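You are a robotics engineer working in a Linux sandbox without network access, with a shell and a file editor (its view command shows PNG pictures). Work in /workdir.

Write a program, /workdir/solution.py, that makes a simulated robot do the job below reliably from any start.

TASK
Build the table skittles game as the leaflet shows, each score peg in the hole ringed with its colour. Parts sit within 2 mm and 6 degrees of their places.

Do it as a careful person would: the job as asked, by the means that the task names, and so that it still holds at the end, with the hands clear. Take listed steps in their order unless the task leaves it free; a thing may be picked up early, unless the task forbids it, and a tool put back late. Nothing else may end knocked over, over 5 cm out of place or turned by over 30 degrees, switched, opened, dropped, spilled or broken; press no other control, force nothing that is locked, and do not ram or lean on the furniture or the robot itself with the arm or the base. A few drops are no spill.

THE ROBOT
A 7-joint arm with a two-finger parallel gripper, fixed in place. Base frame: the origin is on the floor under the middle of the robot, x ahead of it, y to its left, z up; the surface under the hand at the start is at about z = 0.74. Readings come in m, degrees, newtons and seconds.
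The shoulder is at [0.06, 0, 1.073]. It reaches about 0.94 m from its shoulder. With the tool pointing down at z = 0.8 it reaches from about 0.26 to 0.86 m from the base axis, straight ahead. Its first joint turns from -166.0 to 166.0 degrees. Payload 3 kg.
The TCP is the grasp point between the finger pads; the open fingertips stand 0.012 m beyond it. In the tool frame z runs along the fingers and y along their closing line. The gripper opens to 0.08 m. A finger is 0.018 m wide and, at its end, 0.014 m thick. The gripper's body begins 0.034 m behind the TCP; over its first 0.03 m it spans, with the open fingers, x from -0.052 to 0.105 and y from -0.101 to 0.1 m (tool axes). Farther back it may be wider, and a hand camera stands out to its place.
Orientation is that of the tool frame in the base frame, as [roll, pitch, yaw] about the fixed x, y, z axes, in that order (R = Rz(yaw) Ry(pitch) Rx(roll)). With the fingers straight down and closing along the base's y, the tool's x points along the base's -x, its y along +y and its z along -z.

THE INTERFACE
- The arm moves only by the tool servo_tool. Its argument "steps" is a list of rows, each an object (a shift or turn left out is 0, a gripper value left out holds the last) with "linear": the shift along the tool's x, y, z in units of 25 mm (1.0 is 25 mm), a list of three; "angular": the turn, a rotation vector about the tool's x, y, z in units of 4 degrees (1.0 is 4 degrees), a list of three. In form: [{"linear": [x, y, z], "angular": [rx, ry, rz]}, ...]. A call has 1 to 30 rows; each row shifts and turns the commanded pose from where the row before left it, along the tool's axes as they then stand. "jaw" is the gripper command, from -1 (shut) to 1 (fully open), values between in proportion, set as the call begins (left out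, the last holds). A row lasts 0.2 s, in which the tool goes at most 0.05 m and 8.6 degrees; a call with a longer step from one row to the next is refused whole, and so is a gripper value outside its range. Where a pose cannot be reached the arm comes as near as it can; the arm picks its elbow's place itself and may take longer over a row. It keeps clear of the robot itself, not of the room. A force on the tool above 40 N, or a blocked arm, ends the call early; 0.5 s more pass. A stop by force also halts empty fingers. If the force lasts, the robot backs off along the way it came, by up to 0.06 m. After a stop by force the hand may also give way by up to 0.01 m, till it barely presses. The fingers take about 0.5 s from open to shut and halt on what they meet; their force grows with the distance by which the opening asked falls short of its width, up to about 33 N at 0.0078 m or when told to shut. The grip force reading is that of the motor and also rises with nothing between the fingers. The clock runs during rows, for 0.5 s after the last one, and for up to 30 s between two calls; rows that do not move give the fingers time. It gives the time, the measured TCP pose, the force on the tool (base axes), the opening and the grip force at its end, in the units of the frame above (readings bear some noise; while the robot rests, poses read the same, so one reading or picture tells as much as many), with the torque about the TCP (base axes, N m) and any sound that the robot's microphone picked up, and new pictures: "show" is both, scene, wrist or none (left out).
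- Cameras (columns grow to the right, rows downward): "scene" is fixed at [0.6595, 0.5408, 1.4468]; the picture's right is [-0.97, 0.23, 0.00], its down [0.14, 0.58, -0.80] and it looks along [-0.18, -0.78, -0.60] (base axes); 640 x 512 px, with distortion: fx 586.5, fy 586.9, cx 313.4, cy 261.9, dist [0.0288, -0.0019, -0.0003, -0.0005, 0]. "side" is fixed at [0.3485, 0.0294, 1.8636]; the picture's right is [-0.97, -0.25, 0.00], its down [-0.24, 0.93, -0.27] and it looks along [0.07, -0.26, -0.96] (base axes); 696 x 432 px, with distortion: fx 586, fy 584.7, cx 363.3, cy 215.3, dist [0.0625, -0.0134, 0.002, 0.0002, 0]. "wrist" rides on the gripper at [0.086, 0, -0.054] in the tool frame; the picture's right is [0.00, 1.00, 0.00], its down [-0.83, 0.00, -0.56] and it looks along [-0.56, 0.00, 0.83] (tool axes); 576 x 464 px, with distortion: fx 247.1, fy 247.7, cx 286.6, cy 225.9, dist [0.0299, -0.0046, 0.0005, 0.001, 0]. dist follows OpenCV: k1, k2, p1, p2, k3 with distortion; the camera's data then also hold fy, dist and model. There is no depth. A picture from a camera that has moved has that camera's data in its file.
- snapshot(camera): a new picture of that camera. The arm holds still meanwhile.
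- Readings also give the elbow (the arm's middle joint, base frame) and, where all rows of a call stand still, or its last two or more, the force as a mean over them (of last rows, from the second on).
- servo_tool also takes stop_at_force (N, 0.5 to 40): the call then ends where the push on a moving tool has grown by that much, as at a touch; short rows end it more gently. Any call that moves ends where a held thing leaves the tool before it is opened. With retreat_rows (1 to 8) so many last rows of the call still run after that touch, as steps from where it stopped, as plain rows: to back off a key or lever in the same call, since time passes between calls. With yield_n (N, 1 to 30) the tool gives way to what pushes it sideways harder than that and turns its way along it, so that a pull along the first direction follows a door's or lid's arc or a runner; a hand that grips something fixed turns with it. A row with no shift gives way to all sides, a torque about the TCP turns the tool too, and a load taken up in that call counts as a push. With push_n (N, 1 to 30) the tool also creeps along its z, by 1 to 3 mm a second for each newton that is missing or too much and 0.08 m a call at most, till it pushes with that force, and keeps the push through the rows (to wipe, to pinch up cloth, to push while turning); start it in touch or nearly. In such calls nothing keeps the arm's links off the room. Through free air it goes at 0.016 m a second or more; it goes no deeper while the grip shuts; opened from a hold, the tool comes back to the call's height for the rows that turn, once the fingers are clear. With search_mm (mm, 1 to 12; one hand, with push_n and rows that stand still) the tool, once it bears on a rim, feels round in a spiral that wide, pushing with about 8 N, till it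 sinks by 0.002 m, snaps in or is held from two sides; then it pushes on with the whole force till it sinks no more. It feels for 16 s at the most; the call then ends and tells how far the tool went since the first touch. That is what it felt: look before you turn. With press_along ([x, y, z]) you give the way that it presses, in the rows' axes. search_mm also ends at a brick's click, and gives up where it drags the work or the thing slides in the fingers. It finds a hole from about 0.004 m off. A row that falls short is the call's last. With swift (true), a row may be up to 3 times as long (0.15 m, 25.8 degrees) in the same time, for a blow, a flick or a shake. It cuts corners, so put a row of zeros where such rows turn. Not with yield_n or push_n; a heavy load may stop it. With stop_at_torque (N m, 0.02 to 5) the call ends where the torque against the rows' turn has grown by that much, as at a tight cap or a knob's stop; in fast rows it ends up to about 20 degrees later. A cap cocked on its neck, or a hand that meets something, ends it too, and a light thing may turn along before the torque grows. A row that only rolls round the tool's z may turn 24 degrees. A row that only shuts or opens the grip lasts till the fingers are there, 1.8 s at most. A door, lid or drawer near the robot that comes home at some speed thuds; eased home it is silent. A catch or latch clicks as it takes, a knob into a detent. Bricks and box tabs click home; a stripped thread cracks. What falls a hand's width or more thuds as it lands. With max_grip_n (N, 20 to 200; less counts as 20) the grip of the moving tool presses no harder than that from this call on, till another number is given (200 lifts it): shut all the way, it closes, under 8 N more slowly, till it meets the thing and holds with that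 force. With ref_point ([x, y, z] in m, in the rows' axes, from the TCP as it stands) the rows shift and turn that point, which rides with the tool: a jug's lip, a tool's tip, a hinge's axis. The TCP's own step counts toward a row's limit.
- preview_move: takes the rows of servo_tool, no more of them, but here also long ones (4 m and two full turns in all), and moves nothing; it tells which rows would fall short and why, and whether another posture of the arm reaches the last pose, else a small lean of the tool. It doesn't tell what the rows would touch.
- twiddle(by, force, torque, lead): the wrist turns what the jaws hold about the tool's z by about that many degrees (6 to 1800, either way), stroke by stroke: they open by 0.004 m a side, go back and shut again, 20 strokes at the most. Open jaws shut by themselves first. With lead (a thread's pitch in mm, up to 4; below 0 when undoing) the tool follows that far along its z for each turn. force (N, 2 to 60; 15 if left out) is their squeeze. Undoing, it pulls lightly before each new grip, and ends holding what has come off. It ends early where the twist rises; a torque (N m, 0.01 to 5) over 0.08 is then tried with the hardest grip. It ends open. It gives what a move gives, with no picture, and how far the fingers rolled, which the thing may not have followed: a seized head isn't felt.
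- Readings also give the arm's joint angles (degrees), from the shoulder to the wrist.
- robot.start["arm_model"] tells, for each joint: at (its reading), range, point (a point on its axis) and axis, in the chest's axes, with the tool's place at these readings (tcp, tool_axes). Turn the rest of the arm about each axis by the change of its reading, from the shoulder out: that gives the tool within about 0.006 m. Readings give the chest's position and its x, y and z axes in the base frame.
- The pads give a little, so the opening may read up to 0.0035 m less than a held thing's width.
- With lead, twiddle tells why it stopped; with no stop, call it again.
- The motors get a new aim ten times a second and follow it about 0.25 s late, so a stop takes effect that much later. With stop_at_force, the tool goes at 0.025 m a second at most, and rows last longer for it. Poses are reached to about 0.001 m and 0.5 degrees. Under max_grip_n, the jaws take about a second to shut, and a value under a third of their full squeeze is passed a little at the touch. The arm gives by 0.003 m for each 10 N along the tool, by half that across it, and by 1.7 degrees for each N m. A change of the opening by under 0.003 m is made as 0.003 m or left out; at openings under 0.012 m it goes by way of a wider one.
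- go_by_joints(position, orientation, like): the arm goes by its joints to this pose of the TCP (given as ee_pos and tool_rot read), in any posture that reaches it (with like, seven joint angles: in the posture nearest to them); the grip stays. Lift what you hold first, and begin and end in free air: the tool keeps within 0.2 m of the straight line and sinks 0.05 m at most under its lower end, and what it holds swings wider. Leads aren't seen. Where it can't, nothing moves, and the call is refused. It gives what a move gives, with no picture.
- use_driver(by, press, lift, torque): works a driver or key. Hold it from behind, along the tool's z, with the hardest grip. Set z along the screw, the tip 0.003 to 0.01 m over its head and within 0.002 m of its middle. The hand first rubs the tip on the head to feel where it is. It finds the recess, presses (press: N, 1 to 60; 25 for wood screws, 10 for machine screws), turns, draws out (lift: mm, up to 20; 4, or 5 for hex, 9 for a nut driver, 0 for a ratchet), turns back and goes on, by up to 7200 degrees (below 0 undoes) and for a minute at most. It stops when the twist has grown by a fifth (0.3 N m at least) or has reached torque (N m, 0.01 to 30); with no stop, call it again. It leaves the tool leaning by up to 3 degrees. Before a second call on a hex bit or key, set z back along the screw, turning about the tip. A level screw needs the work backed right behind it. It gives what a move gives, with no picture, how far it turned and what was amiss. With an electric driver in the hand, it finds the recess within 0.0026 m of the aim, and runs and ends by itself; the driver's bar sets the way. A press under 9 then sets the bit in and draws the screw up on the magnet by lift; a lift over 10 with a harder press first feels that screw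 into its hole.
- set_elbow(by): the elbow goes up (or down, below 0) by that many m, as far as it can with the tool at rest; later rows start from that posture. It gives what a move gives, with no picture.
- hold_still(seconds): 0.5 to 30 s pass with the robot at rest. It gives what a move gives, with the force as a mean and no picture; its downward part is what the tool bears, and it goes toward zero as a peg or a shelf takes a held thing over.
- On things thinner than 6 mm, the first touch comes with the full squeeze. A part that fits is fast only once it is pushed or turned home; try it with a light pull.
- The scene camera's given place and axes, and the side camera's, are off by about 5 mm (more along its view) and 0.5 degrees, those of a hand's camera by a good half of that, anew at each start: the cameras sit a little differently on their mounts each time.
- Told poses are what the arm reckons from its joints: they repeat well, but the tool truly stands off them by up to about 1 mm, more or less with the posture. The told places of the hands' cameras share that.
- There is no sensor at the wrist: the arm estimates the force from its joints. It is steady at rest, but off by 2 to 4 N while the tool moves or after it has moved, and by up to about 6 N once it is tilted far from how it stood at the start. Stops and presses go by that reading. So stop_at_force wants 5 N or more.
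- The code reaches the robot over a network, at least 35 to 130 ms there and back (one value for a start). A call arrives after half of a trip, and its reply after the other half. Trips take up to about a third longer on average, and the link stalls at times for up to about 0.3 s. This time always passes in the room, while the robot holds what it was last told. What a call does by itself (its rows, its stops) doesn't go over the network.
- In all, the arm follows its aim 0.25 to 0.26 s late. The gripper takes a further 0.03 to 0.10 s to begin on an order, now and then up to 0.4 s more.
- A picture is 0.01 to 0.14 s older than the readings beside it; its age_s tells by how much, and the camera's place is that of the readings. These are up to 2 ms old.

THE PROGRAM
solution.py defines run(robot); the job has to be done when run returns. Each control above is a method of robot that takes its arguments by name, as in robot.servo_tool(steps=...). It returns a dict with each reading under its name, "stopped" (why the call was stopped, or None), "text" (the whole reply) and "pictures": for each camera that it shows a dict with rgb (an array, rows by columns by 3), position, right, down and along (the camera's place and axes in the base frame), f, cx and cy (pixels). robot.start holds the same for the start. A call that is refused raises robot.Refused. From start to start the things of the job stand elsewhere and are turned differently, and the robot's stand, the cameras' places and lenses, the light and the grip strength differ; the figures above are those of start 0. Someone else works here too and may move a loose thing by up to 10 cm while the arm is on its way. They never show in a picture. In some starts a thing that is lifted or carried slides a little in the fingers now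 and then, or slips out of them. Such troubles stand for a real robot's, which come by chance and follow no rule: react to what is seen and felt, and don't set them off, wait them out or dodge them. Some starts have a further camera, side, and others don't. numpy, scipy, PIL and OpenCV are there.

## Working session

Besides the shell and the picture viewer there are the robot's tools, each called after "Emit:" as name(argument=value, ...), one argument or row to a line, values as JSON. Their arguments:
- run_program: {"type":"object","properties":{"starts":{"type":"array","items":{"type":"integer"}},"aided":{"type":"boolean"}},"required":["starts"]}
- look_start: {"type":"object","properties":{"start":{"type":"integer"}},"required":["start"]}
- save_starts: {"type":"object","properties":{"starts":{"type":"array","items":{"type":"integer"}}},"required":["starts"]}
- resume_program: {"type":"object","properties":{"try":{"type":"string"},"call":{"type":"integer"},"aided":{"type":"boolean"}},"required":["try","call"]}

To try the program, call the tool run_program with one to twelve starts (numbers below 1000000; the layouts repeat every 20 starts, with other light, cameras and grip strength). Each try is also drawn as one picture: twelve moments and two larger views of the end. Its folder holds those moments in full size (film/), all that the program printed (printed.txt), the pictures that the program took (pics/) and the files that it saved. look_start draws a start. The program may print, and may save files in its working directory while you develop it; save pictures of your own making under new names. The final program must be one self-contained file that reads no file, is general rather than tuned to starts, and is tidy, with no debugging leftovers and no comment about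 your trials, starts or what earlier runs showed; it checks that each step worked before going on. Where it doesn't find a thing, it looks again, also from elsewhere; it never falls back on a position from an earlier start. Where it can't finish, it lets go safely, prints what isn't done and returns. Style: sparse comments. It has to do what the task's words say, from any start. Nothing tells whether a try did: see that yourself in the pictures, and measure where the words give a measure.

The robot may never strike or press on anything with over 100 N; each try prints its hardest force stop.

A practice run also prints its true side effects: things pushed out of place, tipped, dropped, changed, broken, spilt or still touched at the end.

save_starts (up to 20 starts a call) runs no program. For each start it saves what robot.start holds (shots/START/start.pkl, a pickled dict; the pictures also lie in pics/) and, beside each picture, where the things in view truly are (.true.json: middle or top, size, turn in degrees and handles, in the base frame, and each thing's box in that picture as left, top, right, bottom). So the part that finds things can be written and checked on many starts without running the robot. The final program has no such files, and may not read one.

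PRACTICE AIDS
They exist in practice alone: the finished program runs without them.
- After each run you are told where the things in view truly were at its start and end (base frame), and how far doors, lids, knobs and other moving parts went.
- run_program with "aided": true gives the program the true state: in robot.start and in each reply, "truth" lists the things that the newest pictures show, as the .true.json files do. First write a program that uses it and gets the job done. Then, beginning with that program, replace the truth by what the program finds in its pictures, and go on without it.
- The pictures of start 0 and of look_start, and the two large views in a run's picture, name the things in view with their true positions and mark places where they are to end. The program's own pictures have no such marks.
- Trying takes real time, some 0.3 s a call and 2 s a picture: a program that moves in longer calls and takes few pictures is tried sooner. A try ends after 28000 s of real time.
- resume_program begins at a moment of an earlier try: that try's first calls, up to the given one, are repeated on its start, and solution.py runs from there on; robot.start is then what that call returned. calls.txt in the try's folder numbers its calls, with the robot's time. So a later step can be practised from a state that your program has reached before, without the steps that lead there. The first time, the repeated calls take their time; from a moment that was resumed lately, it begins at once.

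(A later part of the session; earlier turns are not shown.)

Emit:
run_program(
  starts=[40,43,45,51,52,53,54,55,56,57,58,59],
)

```text
start 40: the program ran to its end; ended at 1022 s after 546 calls; force stops 0; side effects: none; picture: runs/033_start40/film.png
truly, at the start (base frame, m): skittle table middle [0.414, -0.272, 0.758], turned -135.0 degrees; corner post middle [0.79, -0.016, 0.764], turned 18.0 degrees; corner post middle [0.672, 0.014, 0.773], turned 140.0 degrees; corner post middle [0.624, -0.162, 0.773], turned 133.0 degrees; corner post middle [0.617, -0.235, 0.773], turned 82.0 degrees; long rail middle [0.499, 0.025, 0.766], turned -135.0 degrees; short rail middle [0.686, -0.044, 0.763], turned 46.0 degrees; long rail middle [0.528, -0.005, 0.766], turned -135.0 degrees; short rail middle [0.588, -0.064, 0.766], turned -135.0 degrees; small skittle middle [0.156, -0.322, 0.78], turned -163.0 degrees; small skittle middle [0.257, -0.404, 0.78], turned 66.0 degrees; small skittle middle [0.12, -0.591, 0.771], turned 107.0 degrees; small skittle middle [0.011, -0.493, 0.771], turned 180.0 degrees; king skittle middle [0.207, -0.311, 0.786], turned 67.0 degrees; small skittle middle [0.175, -0.633, 0.771], turned -109.0 degrees; small skittle middle [0.187, -0.38, 0.78], turned 30.0 degrees
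truly, at the end (base frame, m): skittle table middle [0.414, -0.272, 0.758], turned -135.0 degrees; corner post middle [0.396, -0.403, 0.781], turned 45.0 degrees; corner post middle [0.283, -0.29, 0.781], turned -45.0 degrees; corner post middle [0.545, -0.255, 0.781], turned 135.0 degrees; corner post middle [0.432, -0.142, 0.781], turned -135.0 degrees; long rail middle [0.358, -0.216, 0.781], turned -135.0 degrees; short rail middle [0.488, -0.199, 0.781], turned -45.0 degrees; long rail middle [0.47, -0.329, 0.781], turned -135.0 degrees; short rail middle [0.339, -0.347, 0.781], turned 135.0 degrees; small skittle middle [0.358, -0.329, 0.795], turned -53.0 degrees; small skittle middle [0.358, -0.29, 0.795], turned 73.0 degrees; small skittle middle [0.434, -0.252, 0.795], turned 28.0 degrees; small skittle middle [0.434, -0.328, 0.795], turned -129.0 degrees; king skittle middle [0.396, -0.29, 0.801], turned 76.0 degrees; small skittle middle [0.396, -0.252, 0.795], turned -18.0 degrees; small skittle middle [0.396, -0.328, 0.795], turned 52.0 degrees
9)
16 869s skittle [ 217. -147.   40.] p0 L0 aim(0.6 q0.70) t[-0.2  0.2 -0.9] w13.7 h(-0.3 -0.5 0.1 q0.66/0.69) b(0.3 0.2 -0.0|1.00 55) b(-0.2 -0.1 -0.0|0.56 9) 0.1  end[-0.1 -0.4 -0. ] F6 b(0.0 0.0 0.0|0.00 0) sk(0.7 q0.27 m0.77)
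17 901s blue peg [330.  60.  38.] p0 L0 aim(0.3 q0.72) t[-0.4 -0.3 -0.4] w11.0 h(0.0 -0.3 0.7 q0.92/0.93) b(-0.4 -0.5 0.0|0.99 96) b(0.1 -0.1 0.0|0.99 82) 0.5 0.6 0.8 0.9 0.7 0.7 0.4  end[-0.1  1.  -0.2] F6 b(0.1 0.1 0.1|1.00 74) bl(1.3 q0.70 m0.83)
18 942s red peg [190.  59.  38.] p0 L0 aim(0.2 q0.82) t[-0.   0.2 -0.2] w11.0 h(0.2 0.1 0.2 q0.74/0.83) b(-0.2 0.3 -0.0|1.00 105) b(0.3 -0.1 0.1|0.92 26) 0.3  end[-0.5  0.4 -0.5] F4 b(-0.0 -0.1 -0.0|1.00 55) re(0.6 q0.45 m0.71)
19 974s top [282.  10.  35.] p0 L0 aim(0.4 q0.57) t[ 0.4 -0.  -0. ] w9.1 h(0.2 0.2 0.1 q0.68/0.68) b(-0.1 -0.1 -0.0|1.00 103) b(0.2 0.0 -0.0|0.92 74) 0.3  end[-0.2 -0.2 -0.6] F5 b(0.1 0.1 0.0|0.98 92) to(1.1 q0.59 m0.81)
   audit b(-0.2 0.1 0.0|1.00 294) lo(0.7 q0.63 m0.82) lo(1.4 q0.63 m0.86) sh(1.1 q0.74 m0.84) sh(1.2 q0.55 m0.84) po(0.6 q0.57 m0.81) po(0.7 q0.61 m0.75) po(0.5 q0.52 m0.81) po(0.7 q0.64 m0.78) ki(0.6 q0.84 m0.95) sk(0.6 q0.54 m0.86) sk(0.4 q0.49 m0.91) sk(0.4 q0.49 m0.89) sk(0.6 q0.58 m0.89) sk(0.7 q0.49 m0.85) sk(0.4 q0.46 m0.92) sk(0.5 q0.52 m0.86) sk(0.6 q0.44 m0.80) bl(0.5 q0.60 m0.76) re(0.5 q0.55 m0.77) to(0.6 q0.58 m0.80)

The game is built.
--------------------------------------------------------------------------------------------------------------------------------------------------------------------------------------------------------------------------------------------------------------------------------------------------------------------------------------------------------------------------------------------------------------------------------------------------------------------------------------------------------------------------------------------------------------------------------------------------------------------------------------------------------------------------------------------------------------------------------------------------------------------------------------------------------------------------------------------------------------------------------------------------------------------------------------------------------------------------------------------------------------------------------------------------------------------------------------------------------------------------------------------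 time 1021.9 []

start 43: the program ran to its end; ended at 1107 s after 554 calls; force stops 0; side effects: none; picture: runs/033_start43/film.png
truly, at the start (base frame, m): skittle table middle [0.343, 0.414, 0.758], turned -45.0 degrees; corner post middle [0.048, 0.743, 0.764], turned -77.0 degrees; corner post middle [0.156, 0.68, 0.773], turned 32.0 degrees; corner post middle [0.022, 0.576, 0.773], turned -75.0 degrees; corner post middle [0.287, 0.635, 0.773], turned -132.0 degrees; long rail middle [-0.005, 0.51, 0.763], turned 140.0 degrees; short rail middle [0.105, 0.558, 0.766], turned -45.0 degrees; long rail middle [0.07, 0.68, 0.763], turned -133.0 degrees; short rail middle [0.173, 0.579, 0.763], turned -29.0 degrees; small skittle middle [0.622, 0.262, 0.78], turned -56.0 degrees; small skittle middle [0.575, 0.343, 0.78], turned -35.0 degrees; small skittle middle [0.573, 0.117, 0.78], turned 83.0 degrees; small skittle middle [0.569, 0.214, 0.78], turned -179.0 degrees; king skittle middle [0.456, 0.286, 0.786], turned -137.0 degrees; small skittle middle [0.602, 0.185, 0.78], turned 153.0 degrees; small skittle middle [0.51, 0.146, 0.78], turned -36.0 degrees
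truly, at the end (base frame, m): skittle table middle [0.34, 0.414, 0.758], turned -45.0 degrees; corner post middle [0.209, 0.432, 0.781], turned -45.0 degrees; corner post middle [0.322, 0.545, 0.781], turned -135.0 degrees; corner post middle [0.471, 0.397, 0.781], turned 135.0 degrees; corner post middle [0.358, 0.284, 0.781], turned 45.0 degrees; long rail middle [0.284, 0.358, 0.781], turned 135.0 degrees; short rail middle [0.266, 0.488, 0.781], turned 45.0 degrees; long rail middle [0.397, 0.471, 0.781], turned -45.0 degrees; short rail middle [0.415, 0.34, 0.781], turned -135.0 degrees; small skittle middle [0.319, 0.358, 0.795], turned 120.0 degrees; small skittle middle [0.319, 0.396, 0.795], turned 91.0 degrees; small skittle middle [0.395, 0.435, 0.795], turned 75.0 degrees; small skittle middle [0.319, 0.434, 0.795], turned 57.0 degrees; king skittle middle [0.358, 0.397, 0.801], turned 33.0 degrees; small skittle middle [0.358, 0.435, 0.795], turned -180.0 degrees; small skittle middle [0.358, 0.358, 0.795], turned 58.0 degrees
ittle [319. -65.  40.] p0 L0 aim(0.6 q0.66) t[-0.3  0.1 -0.1] w13.7 h(0.1 0.0 -0.1 q0.74/0.74) b(0.4 0.0 0.1|0.93 55) b(-0.1 -0.3 -0.1|0.42 9) 0.3 0.4 0.1  end[-0.4  0.6 -0.5] F0 b(0.0 0.0 0.0|0.00 0) sk(0.5 q0.61 m0.89)
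17 981s blue peg [330.  60.  39.] p0 L0 aim(0.2 q0.70) t[ 0.3  0.2 -0.1] w10.5 h(0.1 0.0 0.1 q0.89/0.89) b(-0.5 0.1 -0.2|0.91 122) b(0.1 0.3 0.1|0.96 93) 0.3  end[ 0.3  0.3 -0.2] F4 b(0.1 -0.4 -0.0|1.00 93) bl(0.4 q0.70 m0.81)
18 1017s red peg [190.  60.  39.] p0 L0 aim(0.1 q0.66) t[ 0.4 -0.3 -0.7] w10.5 h(0.1 -0.0 0.4 q0.76/0.88) b(0.1 -0.1 -0.0|1.00 107) b(-0.2 0.2 -0.1|0.91 27) 0.9 0.2  end[ 0.1  0.4 -0.2] F3 b(0.3 -0.2 0.1|1.00 53) re(0.9 q0.55 m0.73)
19 1053s top [427.  10.  26.] p0 L0 aim(0.4 q0.67) t[-0.3  0.3 -0. ] w9.0 h(-0.0 0.1 -0.0 q0.78/0.76) b(-0.1 0.4 0.0|0.97 103) b(-0.2 -0.2 0.1|0.87 76) 0.5 0.5 0.7 0.7 0.5 0.7 0.1  end[ 0.1 -0.  -0.1] F3 b(0.1 -0.1 -0.1|0.98 92) to(0.4 q0.69 m0.77)
   audit b(0.0 0.1 -0.0|1.00 290) lo(0.4 q0.64 m0.81) lo(0.9 q0.62 m0.80) sh(0.9 q0.69 m0.82) sh(0.6 q0.65 m0.88) po(0.5 q0.59 m0.76) po(0.6 q0.63 m0.78) po(0.4 q0.57 m0.81) po(1.1 q0.57 m0.69) ki(0.2 q0.83 m0.99) sk(0.5 q0.63 m0.86) sk(0.5 q0.57 m0.80) sk(0.4 q0.56 m0.82) sk(0.5 q0.64 m0.89) sk(0.8 q0.47 m0.80) sk(0.7 q0.51 m0.81) sk(0.8 q0.57 m0.86) sk(0.5 q0.58 m0.83) bl(0.6 q0.45 m0.70) re(0.6 q0.46 m0.76) to(0.5 q0.65 m0.77)

The game is built.
--------------------------------------------------------------------------------------------------------------------------------------------------------------------------------------------------------------------------------------------------------------------------------------------------------------------------------------------------------------------------------------------------------------------------------------------------------------------------------------------------------------------------------------------------------------------------------------------------------------------------------------------------------------------------------------------------------------------------------------------------------------------------------------------------------------------------------------------------------------------------------------------------------------------------------------------------------------------------------------------------------------------------------------------------------------------------------------------------------------------------------------------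 time 1107.4 []

start 45: the program ran to its end; ended at 1122 s after 577 calls; force stops 0; side effects: none; picture: runs/033_start45/film.png
truly, at the start (base frame, m): skittle table middle [0.343, 0.484, 0.758], turned -45.0 degrees; corner post middle [0.051, 0.814, 0.764], turned 91.0 degrees; corner post middle [0.183, 0.67, 0.773], turned -10.0 degrees; corner post middle [0.169, 0.756, 0.773], turned -139.0 degrees; corner post middle [0.222, 0.759, 0.773], turned -89.0 degrees; long rail middle [0.046, 0.569, 0.766], turned -45.0 degrees; short rail middle [0.105, 0.629, 0.766], turned -45.0 degrees; long rail middle [0.076, 0.599, 0.766], turned -45.0 degrees; short rail middle [0.135, 0.658, 0.766], turned -45.0 degrees; small skittle middle [0.397, 0.211, 0.78], turned -5.0 degrees; small skittle middle [0.315, 0.255, 0.78], turned 115.0 degrees; small skittle middle [0.548, 0.138, 0.78], turned 140.0 degrees; small skittle middle [0.677, 0.239, 0.771], turned 14.0 degrees; king skittle middle [0.426, 0.317, 0.786], turned 90.0 degrees; small skittle middle [0.434, 0.235, 0.78], turned 62.0 degrees; small skittle middle [0.568, 0.286, 0.78], turned -126.0 degrees
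truly, at the end (base frame, m): skittle table middle [0.342, 0.483, 0.758], turned -45.0 degrees; corner post middle [0.36, 0.353, 0.781], turned 45.0 degrees; corner post middle [0.211, 0.501, 0.781], turned -45.0 degrees; corner post middle [0.473, 0.466, 0.781], turned 135.0 degrees; corner post middle [0.324, 0.614, 0.781], turned -135.0 degrees; long rail middle [0.398, 0.54, 0.781], turned -45.0 degrees; short rail middle [0.417, 0.41, 0.781], turned -135.0 degrees; long rail middle [0.286, 0.427, 0.781], turned -45.0 degrees; short rail middle [0.267, 0.557, 0.781], turned -135.0 degrees; small skittle middle [0.398, 0.465, 0.795], turned 124.0 degrees; small skittle middle [0.398, 0.427, 0.795], turned 169.0 degrees; small skittle middle [0.321, 0.427, 0.795], turned 119.0 degrees; small skittle middle [0.322, 0.465, 0.795], turned -66.0 degrees; king skittle middle [0.359, 0.466, 0.801], turned 73.0 degrees; small skittle middle [0.398, 0.504, 0.795], turned -24.0 degrees; small skittle middle [0.359, 0.504, 0.795], turned -83.0 degrees
 t[-0.5 -0.2 -0.4] w13.9 h(0.1 0.1 -0.1 q0.83/0.82) b(-0.4 -0.6 -0.1|0.93 47) b(0.0 0.2 0.0|0.33 9) 0.4 0.3  end[-0.4  0.2  0.1] F1 b(0.0 0.0 0.0|0.00 0) sk(0.5 q0.69 m0.87)
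17 978s blue peg [331.  60.  38.] p0 L0 aim(0.7 q0.77) t[ 0.4  1.  -0.3] w10.9 h(0.1 0.2 -0.1 q0.88/0.90) b(-0.3 0.1 0.1|0.97 120) b(-0.0 0.3 -0.0|0.94 100) 0.4 0.3  end[-0.5  1.2 -0.1] F1 b(0.3 -0.3 0.0|1.00 99) bl(0.6 q0.59 m0.77)
18 1015s red peg [190.  60.  38.] p0 L0 aim(0.2 q0.68) t[-0.1  0.5 -0.8] w10.9 h(-0.0 0.0 -0.0 q0.75/0.84) b(0.0 0.5 0.0|1.00 108) b(-0.6 -0.2 0.1|0.95 97) 0.1  end[-0.4  0.5  0.1] F1 b(0.2 0.2 -0.1|0.97 90) re(0.7 q0.52 m0.77)
   inspect top [274.  96.  27.] t49.0 q0.46 moved 0.5 sure 0.00
19 1070s top [274.  96.  27.] p25 L24 aim(0.9 q0.38) t[0.5 0.5 0.5] w9.2 h(0.1 0.1 -0.0 q0.76/0.52) b(0.1 0.3 -0.1|0.99 104) b(-0.5 -0.4 0.0|0.82 113) 0.3 0.4 0.1  end[-0.4  0.1  0.7] F2 b(0.2 0.2 0.0|0.98 90) to(0.8 q0.69 m0.81)
   audit b(0.3 -0.0 -0.0|0.92 297) lo(1.7 q0.61 m0.85) lo(1.2 q0.65 m0.83) sh(0.7 q0.60 m0.86) po(1.0 q0.55 m0.81) po(1.0 q0.63 m0.78) po(1.2 q0.56 m0.68) po(1.3 q0.51 m0.69) ki(0.7 q0.80 m0.97) sk(0.5 q0.49 m0.69) sk(0.5 q0.60 m0.82) sk(0.4 q0.53 m0.78) sk(0.5 q0.51 m0.76) sk(1.0 q0.51 m0.72) sk(0.5 q0.61 m0.83) sk(0.9 q0.55 m0.78) sk(0.3 q0.50 m0.79) bl(1.6 q0.41 m0.73) re(0.9 q0.40 m0.75) to(0.7 q0.58 m0.68) sh(0.9 q0.63 m0.86)

The game is built.
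-------------------------------------------------------------------------------------------------------------------------------------------------------------------------------------------------------------------------------------------------------------------------------------------------------------------------------------------------------------------------------------------------------------------------------------------------------------------------------------------------------------------------------------------------------------------------------------------------------------------------------------------------------------------------------------------------------------------------------------------------------------------------------------------------------------------------------------------------------------------------------------------------------------------------------------------------------------------------------------------------------------------------------------------------------------------------------------------------------------------------------------------- time 1121.7 []

start 51: the program ran to its end; ended at 1311 s after 612 calls; force stops 0; side effects: none; picture: runs/033_start51/film.png
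truly, at the start (base frame, m): skittle table middle [0.414, 0.484, 0.758], turned -45.0 degrees; corner post middle [0.08, 0.762, 0.764], turned 142.0 degrees; corner post middle [0.247, 0.778, 0.773], turned 6.0 degrees; corner post middle [0.209, 0.757, 0.773], turned 111.0 degrees; corner post middle [0.31, 0.623, 0.773], turned -94.0 degrees; long rail middle [0.117, 0.569, 0.766], turned -45.0 degrees; short rail middle [0.176, 0.629, 0.766], turned -45.0 degrees; long rail middle [0.146, 0.599, 0.766], turned -45.0 degrees; short rail middle [0.206, 0.658, 0.766], turned -45.0 degrees; small skittle middle [0.722, 0.337, 0.78], turned -10.0 degrees; small skittle middle [0.441, 0.286, 0.78], turned 175.0 degrees; small skittle middle [0.561, 0.129, 0.78], turned -129.0 degrees; small skittle middle [0.604, 0.04, 0.771], turned -63.0 degrees; king skittle middle [0.622, 0.449, 0.786], turned -106.0 degrees; small skittle middle [0.677, 0.106, 0.771], turned -140.0 degrees; small skittle middle [0.609, 0.151, 0.78], turned 35.0 degrees
truly, at the end (base frame, m): skittle table middle [0.413, 0.485, 0.758], turned -45.0 degrees; corner post middle [0.396, 0.616, 0.781], turned -135.0 degrees; corner post middle [0.43, 0.354, 0.781], turned 45.0 degrees; corner post middle [0.282, 0.504, 0.781], turned -45.0 degrees; corner post middle [0.544, 0.466, 0.781], turned 135.0 degrees; long rail middle [0.47, 0.541, 0.781], turned -45.0 degrees; short rail middle [0.487, 0.411, 0.781], turned -136.0 degrees; long rail middle [0.356, 0.429, 0.781], turned -45.0 degrees; short rail middle [0.339, 0.559, 0.781], turned -136.0 degrees; small skittle middle [0.392, 0.506, 0.795], turned 119.0 degrees; small skittle middle [0.468, 0.467, 0.795], turned -155.0 degrees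; small skittle middle [0.43, 0.429, 0.795], turned -72.0 degrees; small skittle middle [0.469, 0.505, 0.795], turned -176.0 degrees; king skittle middle [0.43, 0.467, 0.801], turned -143.0 degrees; small skittle middle [0.431, 0.506, 0.795], turned -1.0 degrees; small skittle middle [0.392, 0.468, 0.795], turned 87.0 degrees
 q0.56 m0.83) bl(0.6 q0.47 m0.68)

   lost red peg [254.47 -50.23  15.  ] 0.0
   found [('red peg', array([ 237., -104.,   15.]), 90, np.float64(0.87))] {}
   inspect red peg [ 237. -103.   15.] t90.0 q0.86 moved 0.6 sure 0.00
18 1177s red peg [ 237. -103.   15.] p45 L45 aim(0.6 q0.93) t[ 0.4  0.3 -0.6] w10.4 h(0.1 0.0 0.1 q0.87/0.94) b(0.0 -0.1 0.0|1.00 69) b(-0.1 0.6 -0.1|1.00 18) 0.2  end[ 0.1 -0.4 -0.7] F-2 b(0.0 -0.3 0.0|0.98 59) re(0.8 q0.78 m0.95)
18 1226s red peg [-67.   1.  42.] p0 L0 aim(0.4 q0.62) t[-0.3  0.3 -0.1] w10.9 h(-0.0 -0.1 0.1 q0.80/0.86) b(0.3 -0.1 -0.0|1.00 92) b(-0.2 -0.1 -0.0|0.92 25) 0.5 0.6 0.5 0.1  end[ 0.2 -0.   0.1] F-1 b(-0.1 -0.0 0.1|1.00 56) re(0.8 q0.44 m0.64)
19 1262s top [398.  79.  35.] p0 L0 aim(0.7 q0.55) t[ 0.4  0.2 -0.1] w9.4 h(0.2 0.1 0.2 q0.77/0.81) b(0.2 -0.1 -0.0|1.00 87) b(-0.0 0.0 -0.1|0.98 63) 0.5 0.3  end[-0.1  0.3 -0.6] F2 b(-0.0 0.2 -0.0|1.00 68) to(0.9 q0.64 m0.73)
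   audit b(0.0 -0.0 0.0|1.00 290) lo(1.0 q0.62 m0.82) lo(0.6 q0.64 m0.78) sh(0.8 q0.68 m0.79) sh(1.3 q0.65 m0.89) po(0.9 q0.59 m0.74) po(0.7 q0.64 m0.77) po(0.7 q0.53 m0.76) po(0.7 q0.55 m0.77) ki(0.5 q0.87 m0.99) sk(0.9 q0.62 m0.85) sk(0.7 q0.67 m0.89) sk(0.6 q0.55 m0.88) sk(0.5 q0.61 m0.90) sk(0.3 q0.46 m0.83) sk(0.4 q0.63 m0.87) sk(0.2 q0.53 m0.86) sk(0.5 q0.57 m0.85) bl(0.5 q0.52 m0.76) to(0.5 q0.61 m0.78) re(0.8 q0.58 m0.78)

The game is built.
-------------------------------------------------------------------------------------------------------------------------------------------------------------------------------------------------------------------------------------------------------------------------------------------------------------------------------------------------------------------------------------------------------------------------------------------------------------------------------------------------------------------------------------------------------------------------------------------------------------------------------------------------------------------------------------------------------------------------------------------------------------------------------------------------------------------------------------------------------------------------------------------------------------------------------------------------------------------------------------------------------------------------------------------------------------------------------------------------------------------------------------------- time 1311.0 []

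start 52: the program ran to its end; ended at 1832 s after 831 calls; force stops 0; side effects: none; picture: runs/033_start52/film.png
truly, at the start (base frame, m): skittle table middle [0.414, -0.272, 0.758], turned -135.0 degrees; corner post middle [0.759, -0.058, 0.773], turned 173.0 degrees; corner post middle [0.723, -0.083, 0.773], turned -142.0 degrees; corner post middle [0.62, -0.084, 0.773], turned -94.0 degrees; corner post middle [0.69, -0.221, 0.751], turned 36.0 degrees; long rail middle [0.499, 0.025, 0.766], turned -135.0 degrees; short rail middle [0.707, -0.003, 0.763], turned 42.0 degrees; long rail middle [0.528, -0.005, 0.766], turned -135.0 degrees; short rail middle [0.588, -0.064, 0.766], turned -135.0 degrees; small skittle middle [0.066, -0.536, 0.771], turned -57.0 degrees; small skittle middle [0.224, -0.351, 0.78], turned -135.0 degrees; small skittle middle [0.165, -0.665, 0.749], turned 144.0 degrees; small skittle middle [0.099, -0.656, 0.749], turned -74.0 degrees; king skittle middle [0.254, -0.374, 0.786], turned 54.0 degrees; small skittle middle [0.08, -0.416, 0.78], turned 34.0 degrees; small skittle middle [0.066, -0.375, 0.78], turned 67.0 degrees
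truly, at the end (base frame, m): skittle table middle [0.411, -0.271, 0.758], turned -136.0 degrees; corner post middle [0.392, -0.402, 0.781], turned 44.0 degrees; corner post middle [0.542, -0.256, 0.781], turned 135.0 degrees; corner post middle [0.43, -0.141, 0.781], turned -136.0 degrees; corner post middle [0.28, -0.288, 0.781], turned -46.0 degrees; long rail middle [0.355, -0.215, 0.781], turned -136.0 degrees; short rail middle [0.486, -0.198, 0.781], turned -46.0 degrees; long rail middle [0.467, -0.329, 0.781], turned -136.0 degrees; short rail middle [0.336, -0.346, 0.781], turned 134.0 degrees; small skittle middle [0.431, -0.252, 0.795], turned -158.0 degrees; small skittle middle [0.355, -0.25, 0.795], turned 149.0 degrees; small skittle middle [0.392, -0.327, 0.795], turned -35.0 degrees; small skittle middle [0.354, -0.326, 0.795], turned -108.0 degrees; king skittle middle [0.393, -0.289, 0.801], turned 73.0 degrees; small skittle middle [0.431, -0.289, 0.795], turned 88.0 degrees; small skittle middle [0.43, -0.327, 0.795], turned 19.0 degrees
kittle [380. -80.  40.] p0 L0 aim(0.3 q0.76) t[-0.3 -0.3 -0.3] w13.7 h(-0.1 -0.2 -0.1 q0.91/0.91) b(-0.1 -0.5 -0.1|0.85 20) b(0.0 0.5 0.0|0.47 19) 0.4 0.6 0.8 0.6 0.7 0.3  end[ 0.   0.2 -0.2] F2 b(0.0 0.0 0.0|0.00 0) sk(0.5 q0.64 m0.81)
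17 1708s blue peg [330.  60.  39.] p0 L0 aim(0.4 q0.80) t[ 0.3  0.2 -0.7] w10.8 h(0.1 0.1 0.0 q0.82/0.81) b(0.0 0.4 0.1|0.82 121) b(0.1 -0.4 -0.0|0.70 54) 0.3 0.2  end[-0.1  1.   0.1] F2 b(-0.0 0.1 -0.2|0.99 87) bl(0.2 q0.25 m0.71)
18 1747s red peg [190.  60.  39.] p0 L0 aim(0.1 q0.78) t[ 0.2  0.  -0.3] w10.8 h(0.2 0.2 0.3 q0.85/0.84) b(-0.2 0.5 0.1|0.98 87) b(0.1 -0.2 0.1|0.96 77) 0.7 0.4 0.4 0.2  end[ 0.  -0.4  0.2] F1 b(-0.1 0.0 -0.1|0.96 69) re(0.7 q0.55 m0.66)
19 1787s top [242. 112.  35.] p0 L0 aim(0.3 q0.62) t[-0.1 -0.3  0.4] w9.4 h(0.1 0.0 0.1 q0.67/0.69) b(0.3 -0.1 0.0|0.98 106) b(-0.2 -0.1 -0.0|0.92 71) 0.2  end[ 0.   0.1 -0.2] F3 b(0.2 0.0 -0.0|1.00 92) to(0.8 q0.44 m0.72)
   audit b(-0.2 0.1 0.1|1.00 293) lo(0.8 q0.63 m0.82) lo(0.6 q0.55 m0.77) sh(0.4 q0.68 m0.87) sh(0.6 q0.60 m0.79) po(0.9 q0.57 m0.72) po(0.6 q0.55 m0.71) po(0.7 q0.59 m0.76) po(0.9 q0.54 m0.69) ki(0.4 q0.83 m0.99) sk(0.5 q0.51 m0.71) sk(0.6 q0.52 m0.73) sk(0.5 q0.55 m0.76) sk(0.7 q0.47 m0.69) sk(0.6 q0.61 m0.84) sk(1.0 q0.56 m0.76) sk(0.5 q0.55 m0.77) bl(1.2 q0.41 m0.64) re(0.8 q0.46 m0.71) to(0.9 q0.57 m0.78) sk(1.0 q0.56 m0.80)

The game is built.
--------------------------------------------------------------------------------------------------------------------------------------------------------------------------------------------------------------------------------------------------------------------------------------------------------------------------------------------------------------------------------------------------------------------------------------------------------------------------------------------------------------------------------------------------------------------------------------------------------------------------------------------------------------------------------------------------------------------------------------------------------------------------------------------------------------------------------------------------------------------------------------------------------------------------------------------------------------------------------------------------------------------------------------------------------------------------------------------------------------------------------------------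 time 1832.3 []

start 53: the program ran to its end; ended at 909 s after 491 calls; force stops 0; side effects: none; picture: runs/033_start53/film.png
truly, at the start (base frame, m): skittle table middle [0.378, 0.378, 0.758], turned -45.0 degrees; corner post middle [0.119, 0.658, 0.773], turned -129.0 degrees; corner post middle [0.183, 0.593, 0.773], turned -39.0 degrees; corner post middle [0.253, 0.569, 0.773], turned -100.0 degrees; corner post middle [0.275, 0.658, 0.773], turned 32.0 degrees; long rail middle [0.081, 0.463, 0.766], turned -45.0 degrees; short rail middle [0.141, 0.523, 0.766], turned -45.0 degrees; long rail middle [0.111, 0.493, 0.766], turned -45.0 degrees; short rail middle [0.142, 0.747, 0.754], turned 34.0 degrees; small skittle middle [0.577, 0.202, 0.78], turned -161.0 degrees; small skittle middle [0.565, 0.326, 0.78], turned 8.0 degrees; small skittle middle [0.753, 0.113, 0.771], turned 46.0 degrees; small skittle middle [0.634, 0.312, 0.771], turned 65.0 degrees; king skittle middle [0.486, 0.248, 0.786], turned 86.0 degrees; small skittle middle [0.585, 0.089, 0.78], turned 123.0 degrees; small skittle middle [0.679, 0.091, 0.771], turned -77.0 degrees
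truly, at the end (base frame, m): skittle table middle [0.378, 0.378, 0.758], turned -45.0 degrees; corner post middle [0.509, 0.361, 0.781], turned 134.0 degrees; corner post middle [0.361, 0.509, 0.781], turned -135.0 degrees; corner post middle [0.247, 0.396, 0.781], turned -45.0 degrees; corner post middle [0.396, 0.248, 0.781], turned 45.0 degrees; long rail middle [0.322, 0.322, 0.781], turned -45.0 degrees; short rail middle [0.304, 0.452, 0.781], turned 45.0 degrees; long rail middle [0.435, 0.435, 0.781], turned -45.0 degrees; short rail middle [0.453, 0.304, 0.781], turned -135.0 degrees; small skittle middle [0.434, 0.399, 0.795], turned -69.0 degrees; small skittle middle [0.358, 0.398, 0.795], turned 92.0 degrees; small skittle middle [0.358, 0.36, 0.795], turned 2.0 degrees; small skittle middle [0.396, 0.399, 0.795], turned -131.0 degrees; king skittle middle [0.396, 0.36, 0.801], turned 96.0 degrees; small skittle middle [0.434, 0.36, 0.795], turned 140.0 degrees; small skittle middle [0.396, 0.322, 0.795], turned -90.0 degrees
.8 h(-0.1 -0.1 -0.1 q0.84/0.83) b(-0.1 -0.2 0.0|0.98 49) b(0.1 -0.1 -0.0|0.50 8) 0.1  end[-0.1  0.1 -0. ] F-0 b(0.0 0.0 0.0|0.00 0) sk(0.6 q0.65 m0.90)
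17 784s blue peg [330.  59.  39.] p0 L0 aim(0.2 q0.77) t[-0.5  0.  -0.3] w10.8 h(-0.0 -0.1 0.3 q0.90/0.92) b(0.2 0.0 -0.0|1.00 88) b(0.1 0.1 0.0|0.96 78) 0.3  end[-0.1  0.9  0.1] F-2 b(-0.2 0.1 0.0|0.99 71) bl(1.3 q0.68 m0.83)
18 818s red peg [190.  59.  39.] p0 L0 aim(0.2 q0.83) t[ 0.2  0.  -0.5] w10.6 h(0.2 -0.0 0.4 q0.85/0.86) b(0.0 -0.3 -0.1|1.00 107) b(0.2 0.3 -0.0|0.92 25) 0.2  end[-0.2  0.8 11. ] F-1 [stopped in row 3: it sank and bears again, or is held from t] SEARCH[ 0.8 -1.1 -1.6] b(0.2 -0.2 0.1|0.98 56) re(1.4 q0.54 m0.73)
19 857s top [420. -68.  26.] p0 L0 aim(0.2 q0.76) t[ 0.  -0.2 -0.3] w9.3 h(0.2 0.0 0.1 q0.66/0.71) b(-0.3 0.2 -0.0|1.00 106) b(0.0 -0.4 -0.0|0.97 72) 0.6 0.4 0.7 0.5 0.0  end[ 0.   0.2 -0.6] F1 b(-0.1 0.2 -0.0|0.98 98) to(0.4 q0.62 m0.78)
   audit b(0.1 0.1 0.0|1.00 297) lo(0.8 q0.64 m0.82) lo(0.3 q0.69 m0.84) sh(1.1 q0.65 m0.89) sh(0.5 q0.65 m0.76) po(0.4 q0.62 m0.80) po(0.3 q0.58 m0.72) po(0.8 q0.56 m0.75) po(0.4 q0.58 m0.75) ki(0.6 q0.84 m0.97) sk(0.7 q0.70 m0.93) sk(1.0 q0.60 m0.90) sk(0.9 q0.64 m0.87) sk(0.6 q0.59 m0.90) sk(0.4 q0.65 m0.90) sk(0.8 q0.55 m0.85) sk(0.9 q0.56 m0.81) sk(0.6 q0.54 m0.82) bl(0.7 q0.54 m0.73) re(0.6 q0.51 m0.77) to(0.5 q0.65 m0.79)

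The game is built.
-------------------------------------------------------------------------------------------------------------------------------------------------------------------------------------------------------------------------------------------------------------------------------------------------------------------------------------------------------------------------------------------------------------------------------------------------------------------------------------------------------------------------------------------------------------------------------------------------------------------------------------------------------------------------------------------------------------------------------------------------------------------------------------------------------------------------------------------------------------------------------------------------------------------------------------------------------------------------------------------------------------------------------------------------------------------------------------------------------------------------------------------- time 909.0 []

start 54: the program ran to its end; ended at 1268 s after 617 calls; force stops 0; side effects: none; picture: runs/033_start54/film.png
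truly, at the start (base frame, m): skittle table middle [0.378, 0.449, 0.758], turned -45.0 degrees; corner post middle [0.057, 0.684, 0.773], turned -166.0 degrees; corner post middle [0.065, 0.766, 0.764], turned -106.0 degrees; corner post middle [0.26, 0.675, 0.773], turned 122.0 degrees; corner post middle [0.281, 0.799, 0.751], turned -31.0 degrees; long rail middle [0.081, 0.534, 0.766], turned -45.0 degrees; short rail middle [0.186, 0.721, 0.763], turned -88.0 degrees; long rail middle [0.111, 0.564, 0.766], turned -45.0 degrees; short rail middle [0.17, 0.623, 0.766], turned -45.0 degrees; small skittle middle [0.541, 0.011, 0.771], turned 120.0 degrees; small skittle middle [0.62, 0.448, 0.749], turned 131.0 degrees; small skittle middle [0.667, 0.19, 0.78], turned -58.0 degrees; small skittle middle [0.674, 0.116, 0.771], turned -113.0 degrees; king skittle middle [0.595, 0.363, 0.786], turned 145.0 degrees; small skittle middle [0.583, 0.104, 0.78], turned -119.0 degrees; small skittle middle [0.701, 0.167, 0.771], turned -3.0 degrees
truly, at the end (base frame, m): skittle table middle [0.375, 0.448, 0.758], turned -45.0 degrees; corner post middle [0.506, 0.431, 0.781], turned 135.0 degrees; corner post middle [0.244, 0.465, 0.781], turned -44.0 degrees; corner post middle [0.357, 0.579, 0.781], turned -135.0 degrees; corner post middle [0.393, 0.317, 0.781], turned 45.0 degrees; long rail middle [0.319, 0.391, 0.781], turned -45.0 degrees; short rail middle [0.3, 0.523, 0.781], turned -135.0 degrees; long rail middle [0.431, 0.505, 0.781], turned -45.0 degrees; short rail middle [0.449, 0.374, 0.781], turned 45.0 degrees; small skittle middle [0.393, 0.393, 0.795], turned 167.0 degrees; small skittle middle [0.431, 0.393, 0.795], turned -92.0 degrees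; small skittle middle [0.392, 0.468, 0.795], turned -160.0 degrees; small skittle middle [0.354, 0.469, 0.795], turned -104.0 degrees; king skittle middle [0.393, 0.43, 0.801], turned -123.0 degrees; small skittle middle [0.43, 0.468, 0.795], turned 93.0 degrees; small skittle middle [0.355, 0.393, 0.795], turned 104.0 degrees
 sure 0.00
16 1116s skittle [380. -80.  40.] p0 L0 aim(0.3 q0.30) t[0.2 0.3 0.2] w14.0 h(-0.1 -0.2 -0.0 q0.60/0.67) b(-0.1 0.3 -0.0|0.97 35) b(-0.2 -0.2 -0.0|0.56 9) 0.3  end[-0.7 -0.3  0.1] F0 b(0.0 0.0 0.0|0.00 0) sk(0.7 q0.44 m0.79)
17 1151s blue peg [330.  60.  39.] p0 L0 aim(0.3 q0.86) t[-0.1 -0.5 -0.4] w10.7 h(0.2 0.1 0.2 q0.91/0.91) b(-0.1 -0.0 -0.1|0.99 107) b(-0.2 0.1 -0.0|0.92 88) 0.3 1.1 0.3  end[-0.3  0.3 -0.1] F1 b(0.0 -0.1 -0.0|1.00 80) bl(0.7 q0.70 m0.79)
18 1189s red peg [190.  60.  39.] p0 L0 aim(0.2 q0.81) t[ 0.  -0.4 -0.1] w10.7 h(-0.0 -0.2 0.3 q0.78/0.86) b(0.2 -0.0 0.1|1.00 109) b(0.2 0.3 -0.0|0.94 27) 0.3  end[ 0.  -0.1  0.2] F0 b(-0.3 -0.2 0.1|0.98 57) re(0.8 q0.48 m0.62)
19 1222s top [342. 111.  35.] p0 L0 aim(0.0 q0.70) t[-0.1  0.3  0.7] w9.2 h(-0.1 -0.2 -0.0 q0.83/0.84) b(0.3 -0.0 -0.1|1.00 87) b(0.1 -0.0 -0.0|0.99 70) 0.3  end[ 0.2 -0.2 -0.3] F2 b(-0.0 0.0 0.0|0.97 70) to(0.9 q0.65 m0.73)
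   audit b(-0.4 -0.1 0.1|0.98 292) lo(0.8 q0.67 m0.81) lo(0.6 q0.69 m0.82) sh(0.6 q0.76 m0.84) sh(1.0 q0.64 m0.89) po(0.6 q0.54 m0.80) po(0.5 q0.55 m0.79) po(0.7 q0.56 m0.74) po(0.5 q0.58 m0.76) ki(0.2 q0.84 m0.97) sk(0.7 q0.59 m0.88) sk(0.5 q0.35 m0.80) sk(0.9 q0.41 m0.83) sk(0.8 q0.40 m0.78) sk(0.7 q0.33 m0.76) sk(0.5 q0.50 m0.82) sk(0.7 q0.45 m0.78) sk(0.7 q0.44 m0.77) bl(0.6 q0.51 m0.70) re(0.3 q0.54 m0.74) to(0.7 q0.63 m0.76)

The game is built.
-------------------------------------------------------------------------------------------------------------------------------------------------------------------------------------------------------------------------------------------------------------------------------------------------------------------------------------------------------------------------------------------------------------------------------------------------------------------------------------------------------------------------------------------------------------------------------------------------------------------------------------------------------------------------------------------------------------------------------------------------------------------------------------------------------------------------------------------------------------------------------------------------------------------------------------------------------------------------------------------------------------------------------------------------------------------------------------------------------------------------------------------- time 1267.7 []

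start 55: the program ran to its end; ended at 1456 s after 678 calls; force stops 0; side effects: none; picture: runs/033_start55/film.png
truly, at the start (base frame, m): skittle table middle [0.535, 0.2, 0.758], turned -90.0 degrees; corner post middle [0.508, 0.541, 0.773], turned -173.0 degrees; corner post middle [0.654, 0.639, 0.751], turned 174.0 degrees; corner post middle [0.388, 0.633, 0.751], turned -175.0 degrees; corner post middle [0.657, 0.486, 0.773], turned -108.0 degrees; long rail middle [0.385, 0.47, 0.766], turned -90.0 degrees; short rail middle [0.543, 0.456, 0.763], turned -87.0 degrees; long rail middle [0.427, 0.47, 0.766], turned -90.0 degrees; short rail middle [0.359, 0.494, 0.763], turned 95.0 degrees; small skittle middle [0.462, -0.099, 0.78], turned 60.0 degrees; small skittle middle [0.49, -0.014, 0.78], turned -48.0 degrees; small skittle middle [0.566, -0.024, 0.78], turned 122.0 degrees; small skittle middle [0.527, -0.182, 0.78], turned 145.0 degrees; king skittle middle [0.655, 0.024, 0.786], turned -145.0 degrees; small skittle middle [0.356, -0.02, 0.78], turned 77.0 degrees; small skittle middle [0.341, -0.166, 0.771], turned -75.0 degrees
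truly, at the end (base frame, m): skittle table middle [0.535, 0.2, 0.758], turned -90.0 degrees; corner post middle [0.615, 0.095, 0.781], turned 90.0 degrees; corner post middle [0.455, 0.095, 0.781], turned 0.0 degrees; corner post middle [0.455, 0.304, 0.781], turned -90.0 degrees; corner post middle [0.615, 0.305, 0.781], turned -180.0 degrees; long rail middle [0.455, 0.2, 0.781], turned -90.0 degrees; short rail middle [0.535, 0.304, 0.781], turned -180.0 degrees; long rail middle [0.615, 0.2, 0.781], turned -90.0 degrees; short rail middle [0.534, 0.095, 0.781], turned -180.0 degrees; small skittle middle [0.48, 0.175, 0.795], turned -107.0 degrees; small skittle middle [0.561, 0.201, 0.795], turned 34.0 degrees; small skittle middle [0.534, 0.228, 0.795], turned 75.0 degrees; small skittle middle [0.508, 0.202, 0.795], turned -28.0 degrees; king skittle middle [0.534, 0.174, 0.801], turned -74.0 degrees; small skittle middle [0.562, 0.148, 0.795], turned -11.0 degrees; small skittle middle [0.589, 0.175, 0.795], turned -76.0 degrees
skittle [439.  10.  31.] p0 L0 aim(0.3 q0.57) t[-0.4 -0.3 -0.2] w13.8 h(-0.3 -0.4 -0.1 q0.74/0.75) b(-0.0 -0.1 -0.0|0.98 55) b(-0.2 0.0 0.0|0.85 8) 0.1  end[ 0.   0.6 -0.3] F2 b(0.0 0.0 0.0|0.00 0) sk(0.7 q0.27 m0.71)
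17 1327s blue peg [330.  59.  39.] p0 L0 aim(0.5 q0.75) t[ 0.4  0.3 -0.4] w10.6 h(0.2 0.0 0.3 q0.92/0.92) b(0.0 0.0 0.0|1.00 110) b(-0.1 -0.1 0.0|0.96 96) 0.6 0.5 0.4 0.4  end[ 0.6  0.  -0.4] F1 b(0.1 -0.0 -0.0|0.99 96) bl(1.1 q0.73 m0.83)
18 1366s red peg [190.  60.  38.] p0 L0 aim(0.3 q0.73) t[-0.6 -0.2 -0.1] w10.8 h(0.2 0.1 0.2 q0.80/0.88) b(0.2 0.1 0.0|1.00 100) b(0.1 0.0 0.0|0.98 85) 0.5 0.5 0.6 0.3  end[-0.3  0.4 -0.6] F0 b(-0.2 0.1 0.0|1.00 82) re(1.4 q0.71 m0.86)
19 1406s top [315.  -3.  35.] p0 L0 aim(0.4 q0.70) t[-0.4  0.1  0.5] w9.2 h(0.2 0.2 0.2 q0.63/0.61) b(-0.1 -0.3 0.0|0.99 103) b(0.4 0.1 -0.0|0.94 89) 0.5 0.4 0.4 0.2  end[ 0.3 -0.2 -0.7] F2 b(-0.2 0.1 -0.1|1.00 88) to(1.0 q0.56 m0.78)
   audit b(-0.1 0.0 -0.0|1.00 303) lo(0.9 q0.71 m0.88) lo(1.0 q0.69 m0.89) sh(1.2 q0.49 m0.75) sh(0.7 q0.76 m0.85) po(0.4 q0.55 m0.83) po(0.6 q0.55 m0.70) po(0.9 q0.60 m0.79) po(1.0 q0.60 m0.78) ki(0.4 q0.88 m0.97) sk(0.6 q0.61 m0.88) sk(0.5 q0.51 m0.90) sk(0.5 q0.62 m0.89) sk(0.7 q0.41 m0.85) sk(0.8 q0.44 m0.92) sk(0.6 q0.53 m0.89) sk(0.5 q0.42 m0.85) sk(0.5 q0.44 m0.78) bl(0.6 q0.52 m0.77) re(1.1 q0.57 m0.79) to(0.7 q0.58 m0.76)

The game is built.
--------------------------------------------------------------------------------------------------------------------------------------------------------------------------------------------------------------------------------------------------------------------------------------------------------------------------------------------------------------------------------------------------------------------------------------------------------------------------------------------------------------------------------------------------------------------------------------------------------------------------------------------------------------------------------------------------------------------------------------------------------------------------------------------------------------------------------------------------------------------------------------------------------------------------------------------------------------------------------------------------------------------------------------------------------------------------------------------------------------------------------------------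 time 1456.1 []

start 56: the program ran to its end; ended at 1125 s after 546 calls; force stops 0; side effects: none; picture: runs/033_start56/film.png
truly, at the start (base frame, m): skittle table middle [0.587, 0.382, 0.758], turned -46.0 degrees; corner post middle [0.372, 0.622, 0.773], turned -38.0 degrees; corner post middle [0.208, 0.514, 0.773], turned -150.0 degrees; corner post middle [0.416, 0.606, 0.773], turned -120.0 degrees; corner post middle [0.432, 0.722, 0.773], turned 119.0 degrees; long rail middle [0.292, 0.473, 0.766], turned -46.0 degrees; short rail middle [0.353, 0.532, 0.766], turned -46.0 degrees; long rail middle [0.323, 0.502, 0.766], turned -46.0 degrees; short rail middle [0.294, 0.682, 0.75], turned 70.0 degrees; small skittle middle [0.77, 0.004, 0.78], turned 145.0 degrees; small skittle middle [0.54, 0.173, 0.78], turned 110.0 degrees; small skittle middle [0.703, 0.086, 0.78], turned 69.0 degrees; small skittle middle [0.841, 0.11, 0.78], turned 176.0 degrees; king skittle middle [0.723, 0.258, 0.786], turned 81.0 degrees; small skittle middle [0.822, 0.262, 0.78], turned -90.0 degrees; small skittle middle [0.722, -0.023, 0.78], turned 101.0 degrees
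truly, at the end (base frame, m): skittle table middle [0.588, 0.381, 0.758], turned -46.0 degrees; corner post middle [0.573, 0.513, 0.781], turned -136.0 degrees; corner post middle [0.457, 0.402, 0.781], turned -46.0 degrees; corner post middle [0.718, 0.361, 0.781], turned 134.0 degrees; corner post middle [0.603, 0.25, 0.781], turned 44.0 degrees; long rail middle [0.53, 0.326, 0.781], turned 134.0 degrees; short rail middle [0.515, 0.458, 0.781], turned -136.0 degrees; long rail middle [0.646, 0.437, 0.781], turned 134.0 degrees; short rail middle [0.661, 0.306, 0.781], turned 44.0 degrees; small skittle middle [0.567, 0.402, 0.795], turned 105.0 degrees; small skittle middle [0.643, 0.363, 0.795], turned 104.0 degrees; small skittle middle [0.604, 0.325, 0.795], turned -20.0 degrees; small skittle middle [0.606, 0.402, 0.795], turned -99.0 degrees; king skittle middle [0.604, 0.364, 0.801], turned -55.0 degrees; small skittle middle [0.643, 0.324, 0.795], turned 64.0 degrees; small skittle middle [0.566, 0.364, 0.795], turned 144.0 degrees
le [248.  86.  40.] p12 L11 aim(0.4 q0.84) t[ 0.2  0.2 -0.4] w13.5 h(-0.2 -0.1 -0.1 q0.70/0.70) b(-0.1 0.2 0.0|0.99 99) b(0.2 -0.2 -0.1|1.00 5) 0.2  end[-0.  -0.2  0.1] F2 b(-0.1 0.0 -0.0|1.00 66) sk(0.3 q0.56 m0.77)
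17 992s blue peg [329.  60.  38.] p12 L11 aim(0.8 q0.77) t[ 0.3  0.2 -0.4] w10.8 h(0.1 -0.2 0.5 q0.77/0.86) b(-0.2 -0.3 -0.0|0.99 80) b(0.1 -0.0 0.0|0.93 89) 0.6 0.9 0.7 0.7 0.5 0.4  end[ 0.2 -0.3 -0.2] F3 b(0.1 -0.2 0.0|1.00 72) bl(0.9 q0.74 m0.79)
18 1034s red peg [189.  59.  38.] p0 L0 aim(0.2 q0.72) t[-0.  -0.4  0.1] w10.8 h(0.0 -0.1 0.3 q0.87/0.91) b(-0.0 -0.1 0.1|1.00 106) b(0.1 0.3 -0.1|0.91 35) 0.5 0.8 0.2  end[-0.3  0.1  0.1] F3 b(0.3 -0.1 0.0|1.00 53) re(0.8 q0.71 m0.79)
19 1075s top [303. 132.  26.] p25 L24 aim(0.4 q0.70) t[ 0.6 -0.1  0.9] w9.3 h(0.3 0.1 0.2 q0.82/0.49) b(-0.2 0.2 0.0|1.00 103) b(-0.2 -0.0 -0.0|0.86 99) 0.3  end[-0.1  0.1  0.1] F2 b(0.3 -0.0 0.0|1.00 82) to(0.7 q0.67 m0.81)
   audit b(-0.1 -0.1 -0.1|1.00 299) lo(0.7 q0.71 m0.86) lo(0.7 q0.61 m0.83) sh(0.5 q0.63 m0.82) sh(0.9 q0.60 m0.81) po(0.7 q0.59 m0.81) po(0.9 q0.57 m0.73) po(0.7 q0.56 m0.76) po(0.5 q0.60 m0.74) ki(0.7 q0.80 m0.97) sk(0.4 q0.64 m0.90) sk(0.4 q0.67 m0.91) sk(0.3 q0.60 m0.87) sk(0.7 q0.53 m0.85) sk(0.6 q0.49 m0.82) sk(0.2 q0.60 m0.89) sk(0.6 q0.42 m0.76) sk(0.5 q0.57 m0.83) bl(0.8 q0.55 m0.75) re(0.6 q0.40 m0.71) to(0.4 q0.66 m0.79)

The game is built.
--------------------------------------------------------------------------------------------------------------------------------------------------------------------------------------------------------------------------------------------------------------------------------------------------------------------------------------------------------------------------------------------------------------------------------------------------------------------------------------------------------------------------------------------------------------------------------------------------------------------------------------------------------------------------------------------------------------------------------------------------------------------------------------------------------------------------------------------------------------------------------------------------------------------------------------------------------------------------------------------------------------------------------------------------------------------------------------------------------------------------------------------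 time 1125.4 []

start 57: the program ran to its end; ended at 1201 s after 607 calls; force stops 0; side effects: none; picture: runs/033_start57/film.png
truly, at the start (base frame, m): skittle table middle [0.308, 0.449, 0.758], turned -45.0 degrees; corner post middle [-0.057, 0.703, 0.751], turned -144.0 degrees; corner post middle [0.064, 0.828, 0.764], turned -2.0 degrees; corner post middle [0.012, 0.688, 0.773], turned 150.0 degrees; corner post middle [0.219, 0.686, 0.773], turned -158.0 degrees; long rail middle [0.011, 0.534, 0.766], turned -45.0 degrees; short rail middle [0.07, 0.593, 0.766], turned -45.0 degrees; long rail middle [0.04, 0.564, 0.766], turned -45.0 degrees; short rail middle [0.1, 0.623, 0.766], turned -45.0 degrees; small skittle middle [0.542, 0.245, 0.78], turned -135.0 degrees; small skittle middle [0.211, 0.295, 0.78], turned 90.0 degrees; small skittle middle [0.358, 0.171, 0.78], turned -4.0 degrees; small skittle middle [0.51, 0.275, 0.78], turned 85.0 degrees; king skittle middle [0.519, 0.379, 0.786], turned -113.0 degrees; small skittle middle [0.652, 0.356, 0.749], turned -46.0 degrees; small skittle middle [0.43, 0.254, 0.78], turned 174.0 degrees
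truly, at the end (base frame, m): skittle table middle [0.308, 0.449, 0.758], turned -45.0 degrees; corner post middle [0.325, 0.318, 0.781], turned 45.0 degrees; corner post middle [0.177, 0.466, 0.781], turned -45.0 degrees; corner post middle [0.29, 0.58, 0.781], turned -135.0 degrees; corner post middle [0.439, 0.432, 0.781], turned 135.0 degrees; long rail middle [0.251, 0.392, 0.781], turned -45.0 degrees; short rail middle [0.233, 0.523, 0.781], turned 45.0 degrees; long rail middle [0.365, 0.506, 0.781], turned -45.0 degrees; short rail middle [0.382, 0.375, 0.781], turned -135.0 degrees; small skittle middle [0.287, 0.431, 0.795], turned -75.0 degrees; small skittle middle [0.363, 0.431, 0.795], turned 77.0 degrees; small skittle middle [0.325, 0.393, 0.795], turned 98.0 degrees; small skittle middle [0.326, 0.469, 0.795], turned 109.0 degrees; king skittle middle [0.326, 0.431, 0.801], turned 20.0 degrees; small skittle middle [0.364, 0.393, 0.795], turned 16.0 degrees; small skittle middle [0.363, 0.469, 0.795], turned -78.0 degrees
5/0.74) b(0.5 -0.1 0.1|0.93 49) b(-0.1 0.1 0.0|0.44 9) 0.3 0.5 0.5 0.6 0.5 0.3  end[ 0.3  0.3 -0.1] F1 b(0.0 0.0 0.0|0.00 0) sk(0.2 q0.61 m0.86)
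17 1059s blue peg [330.  60.  39.] p0 L0 aim(0.4 q0.67) t[ 0.   0.  -0.5] w10.8 h(0.3 0.1 0.5 q0.86/0.88) b(-0.2 -0.2 0.0|1.00 108) b(-0.1 -0.0 -0.0|0.96 85) 0.7 0.5 0.6 0.5 0.6 0.8 0.7 0.6  end[-0.2  0.3 -0.5] F1 b(-0.1 0.1 -0.0|0.99 85) bl(0.6 q0.71 m0.85)
18 1105s red peg [190.  60.  39.] p0 L0 aim(0.5 q0.81) t[ 0.2 -0.2 -0.2] w10.8 h(0.1 0.1 0.3 q0.81/0.85) b(0.1 -0.1 0.0|0.98 109) b(-0.2 0.1 -0.1|0.94 26) 0.3  end[ 0.   0.2 -0.1] F2 b(0.1 0.3 0.2|1.00 56) re(1.4 q0.48 m0.64)
   inspect top [284. 103.  27.] t49.0 q0.60 moved 0.3 sure 0.00
19 1156s top [284. 103.  27.] p12 L37 aim(0.3 q0.69) t[-0.1 -0.1  1.1] w9.3 h(-0.2 -0.1 -0.1 q0.83/0.82) b(-0.1 -0.2 -0.0|1.00 89) b(0.0 -0.2 -0.1|0.96 67) 0.3 0.4 0.4  end[ 0.1 -0.2 -0.3] F-0 b(0.2 0.0 0.0|1.00 71) to(0.8 q0.62 m0.70)
   audit b(0.1 0.2 -0.0|1.00 296) lo(0.8 q0.69 m0.85) lo(1.3 q0.71 m0.90) sh(0.4 q0.66 m0.79) sh(0.9 q0.66 m0.90) po(1.0 q0.56 m0.80) po(0.9 q0.55 m0.72) po(0.8 q0.64 m0.79) po(0.8 q0.62 m0.78) ki(0.7 q0.84 m0.97) sk(0.6 q0.64 m0.84) sk(0.6 q0.57 m0.85) sk(0.2 q0.55 m0.81) sk(0.4 q0.57 m0.81) sk(0.7 q0.51 m0.79) sk(0.8 q0.66 m0.87) sk(0.9 q0.65 m0.88) sk(0.5 q0.65 m0.86) bl(2.7 q0.46 m0.72) re(0.4 q0.47 m0.78) to(0.4 q0.64 m0.76)

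The game is built.
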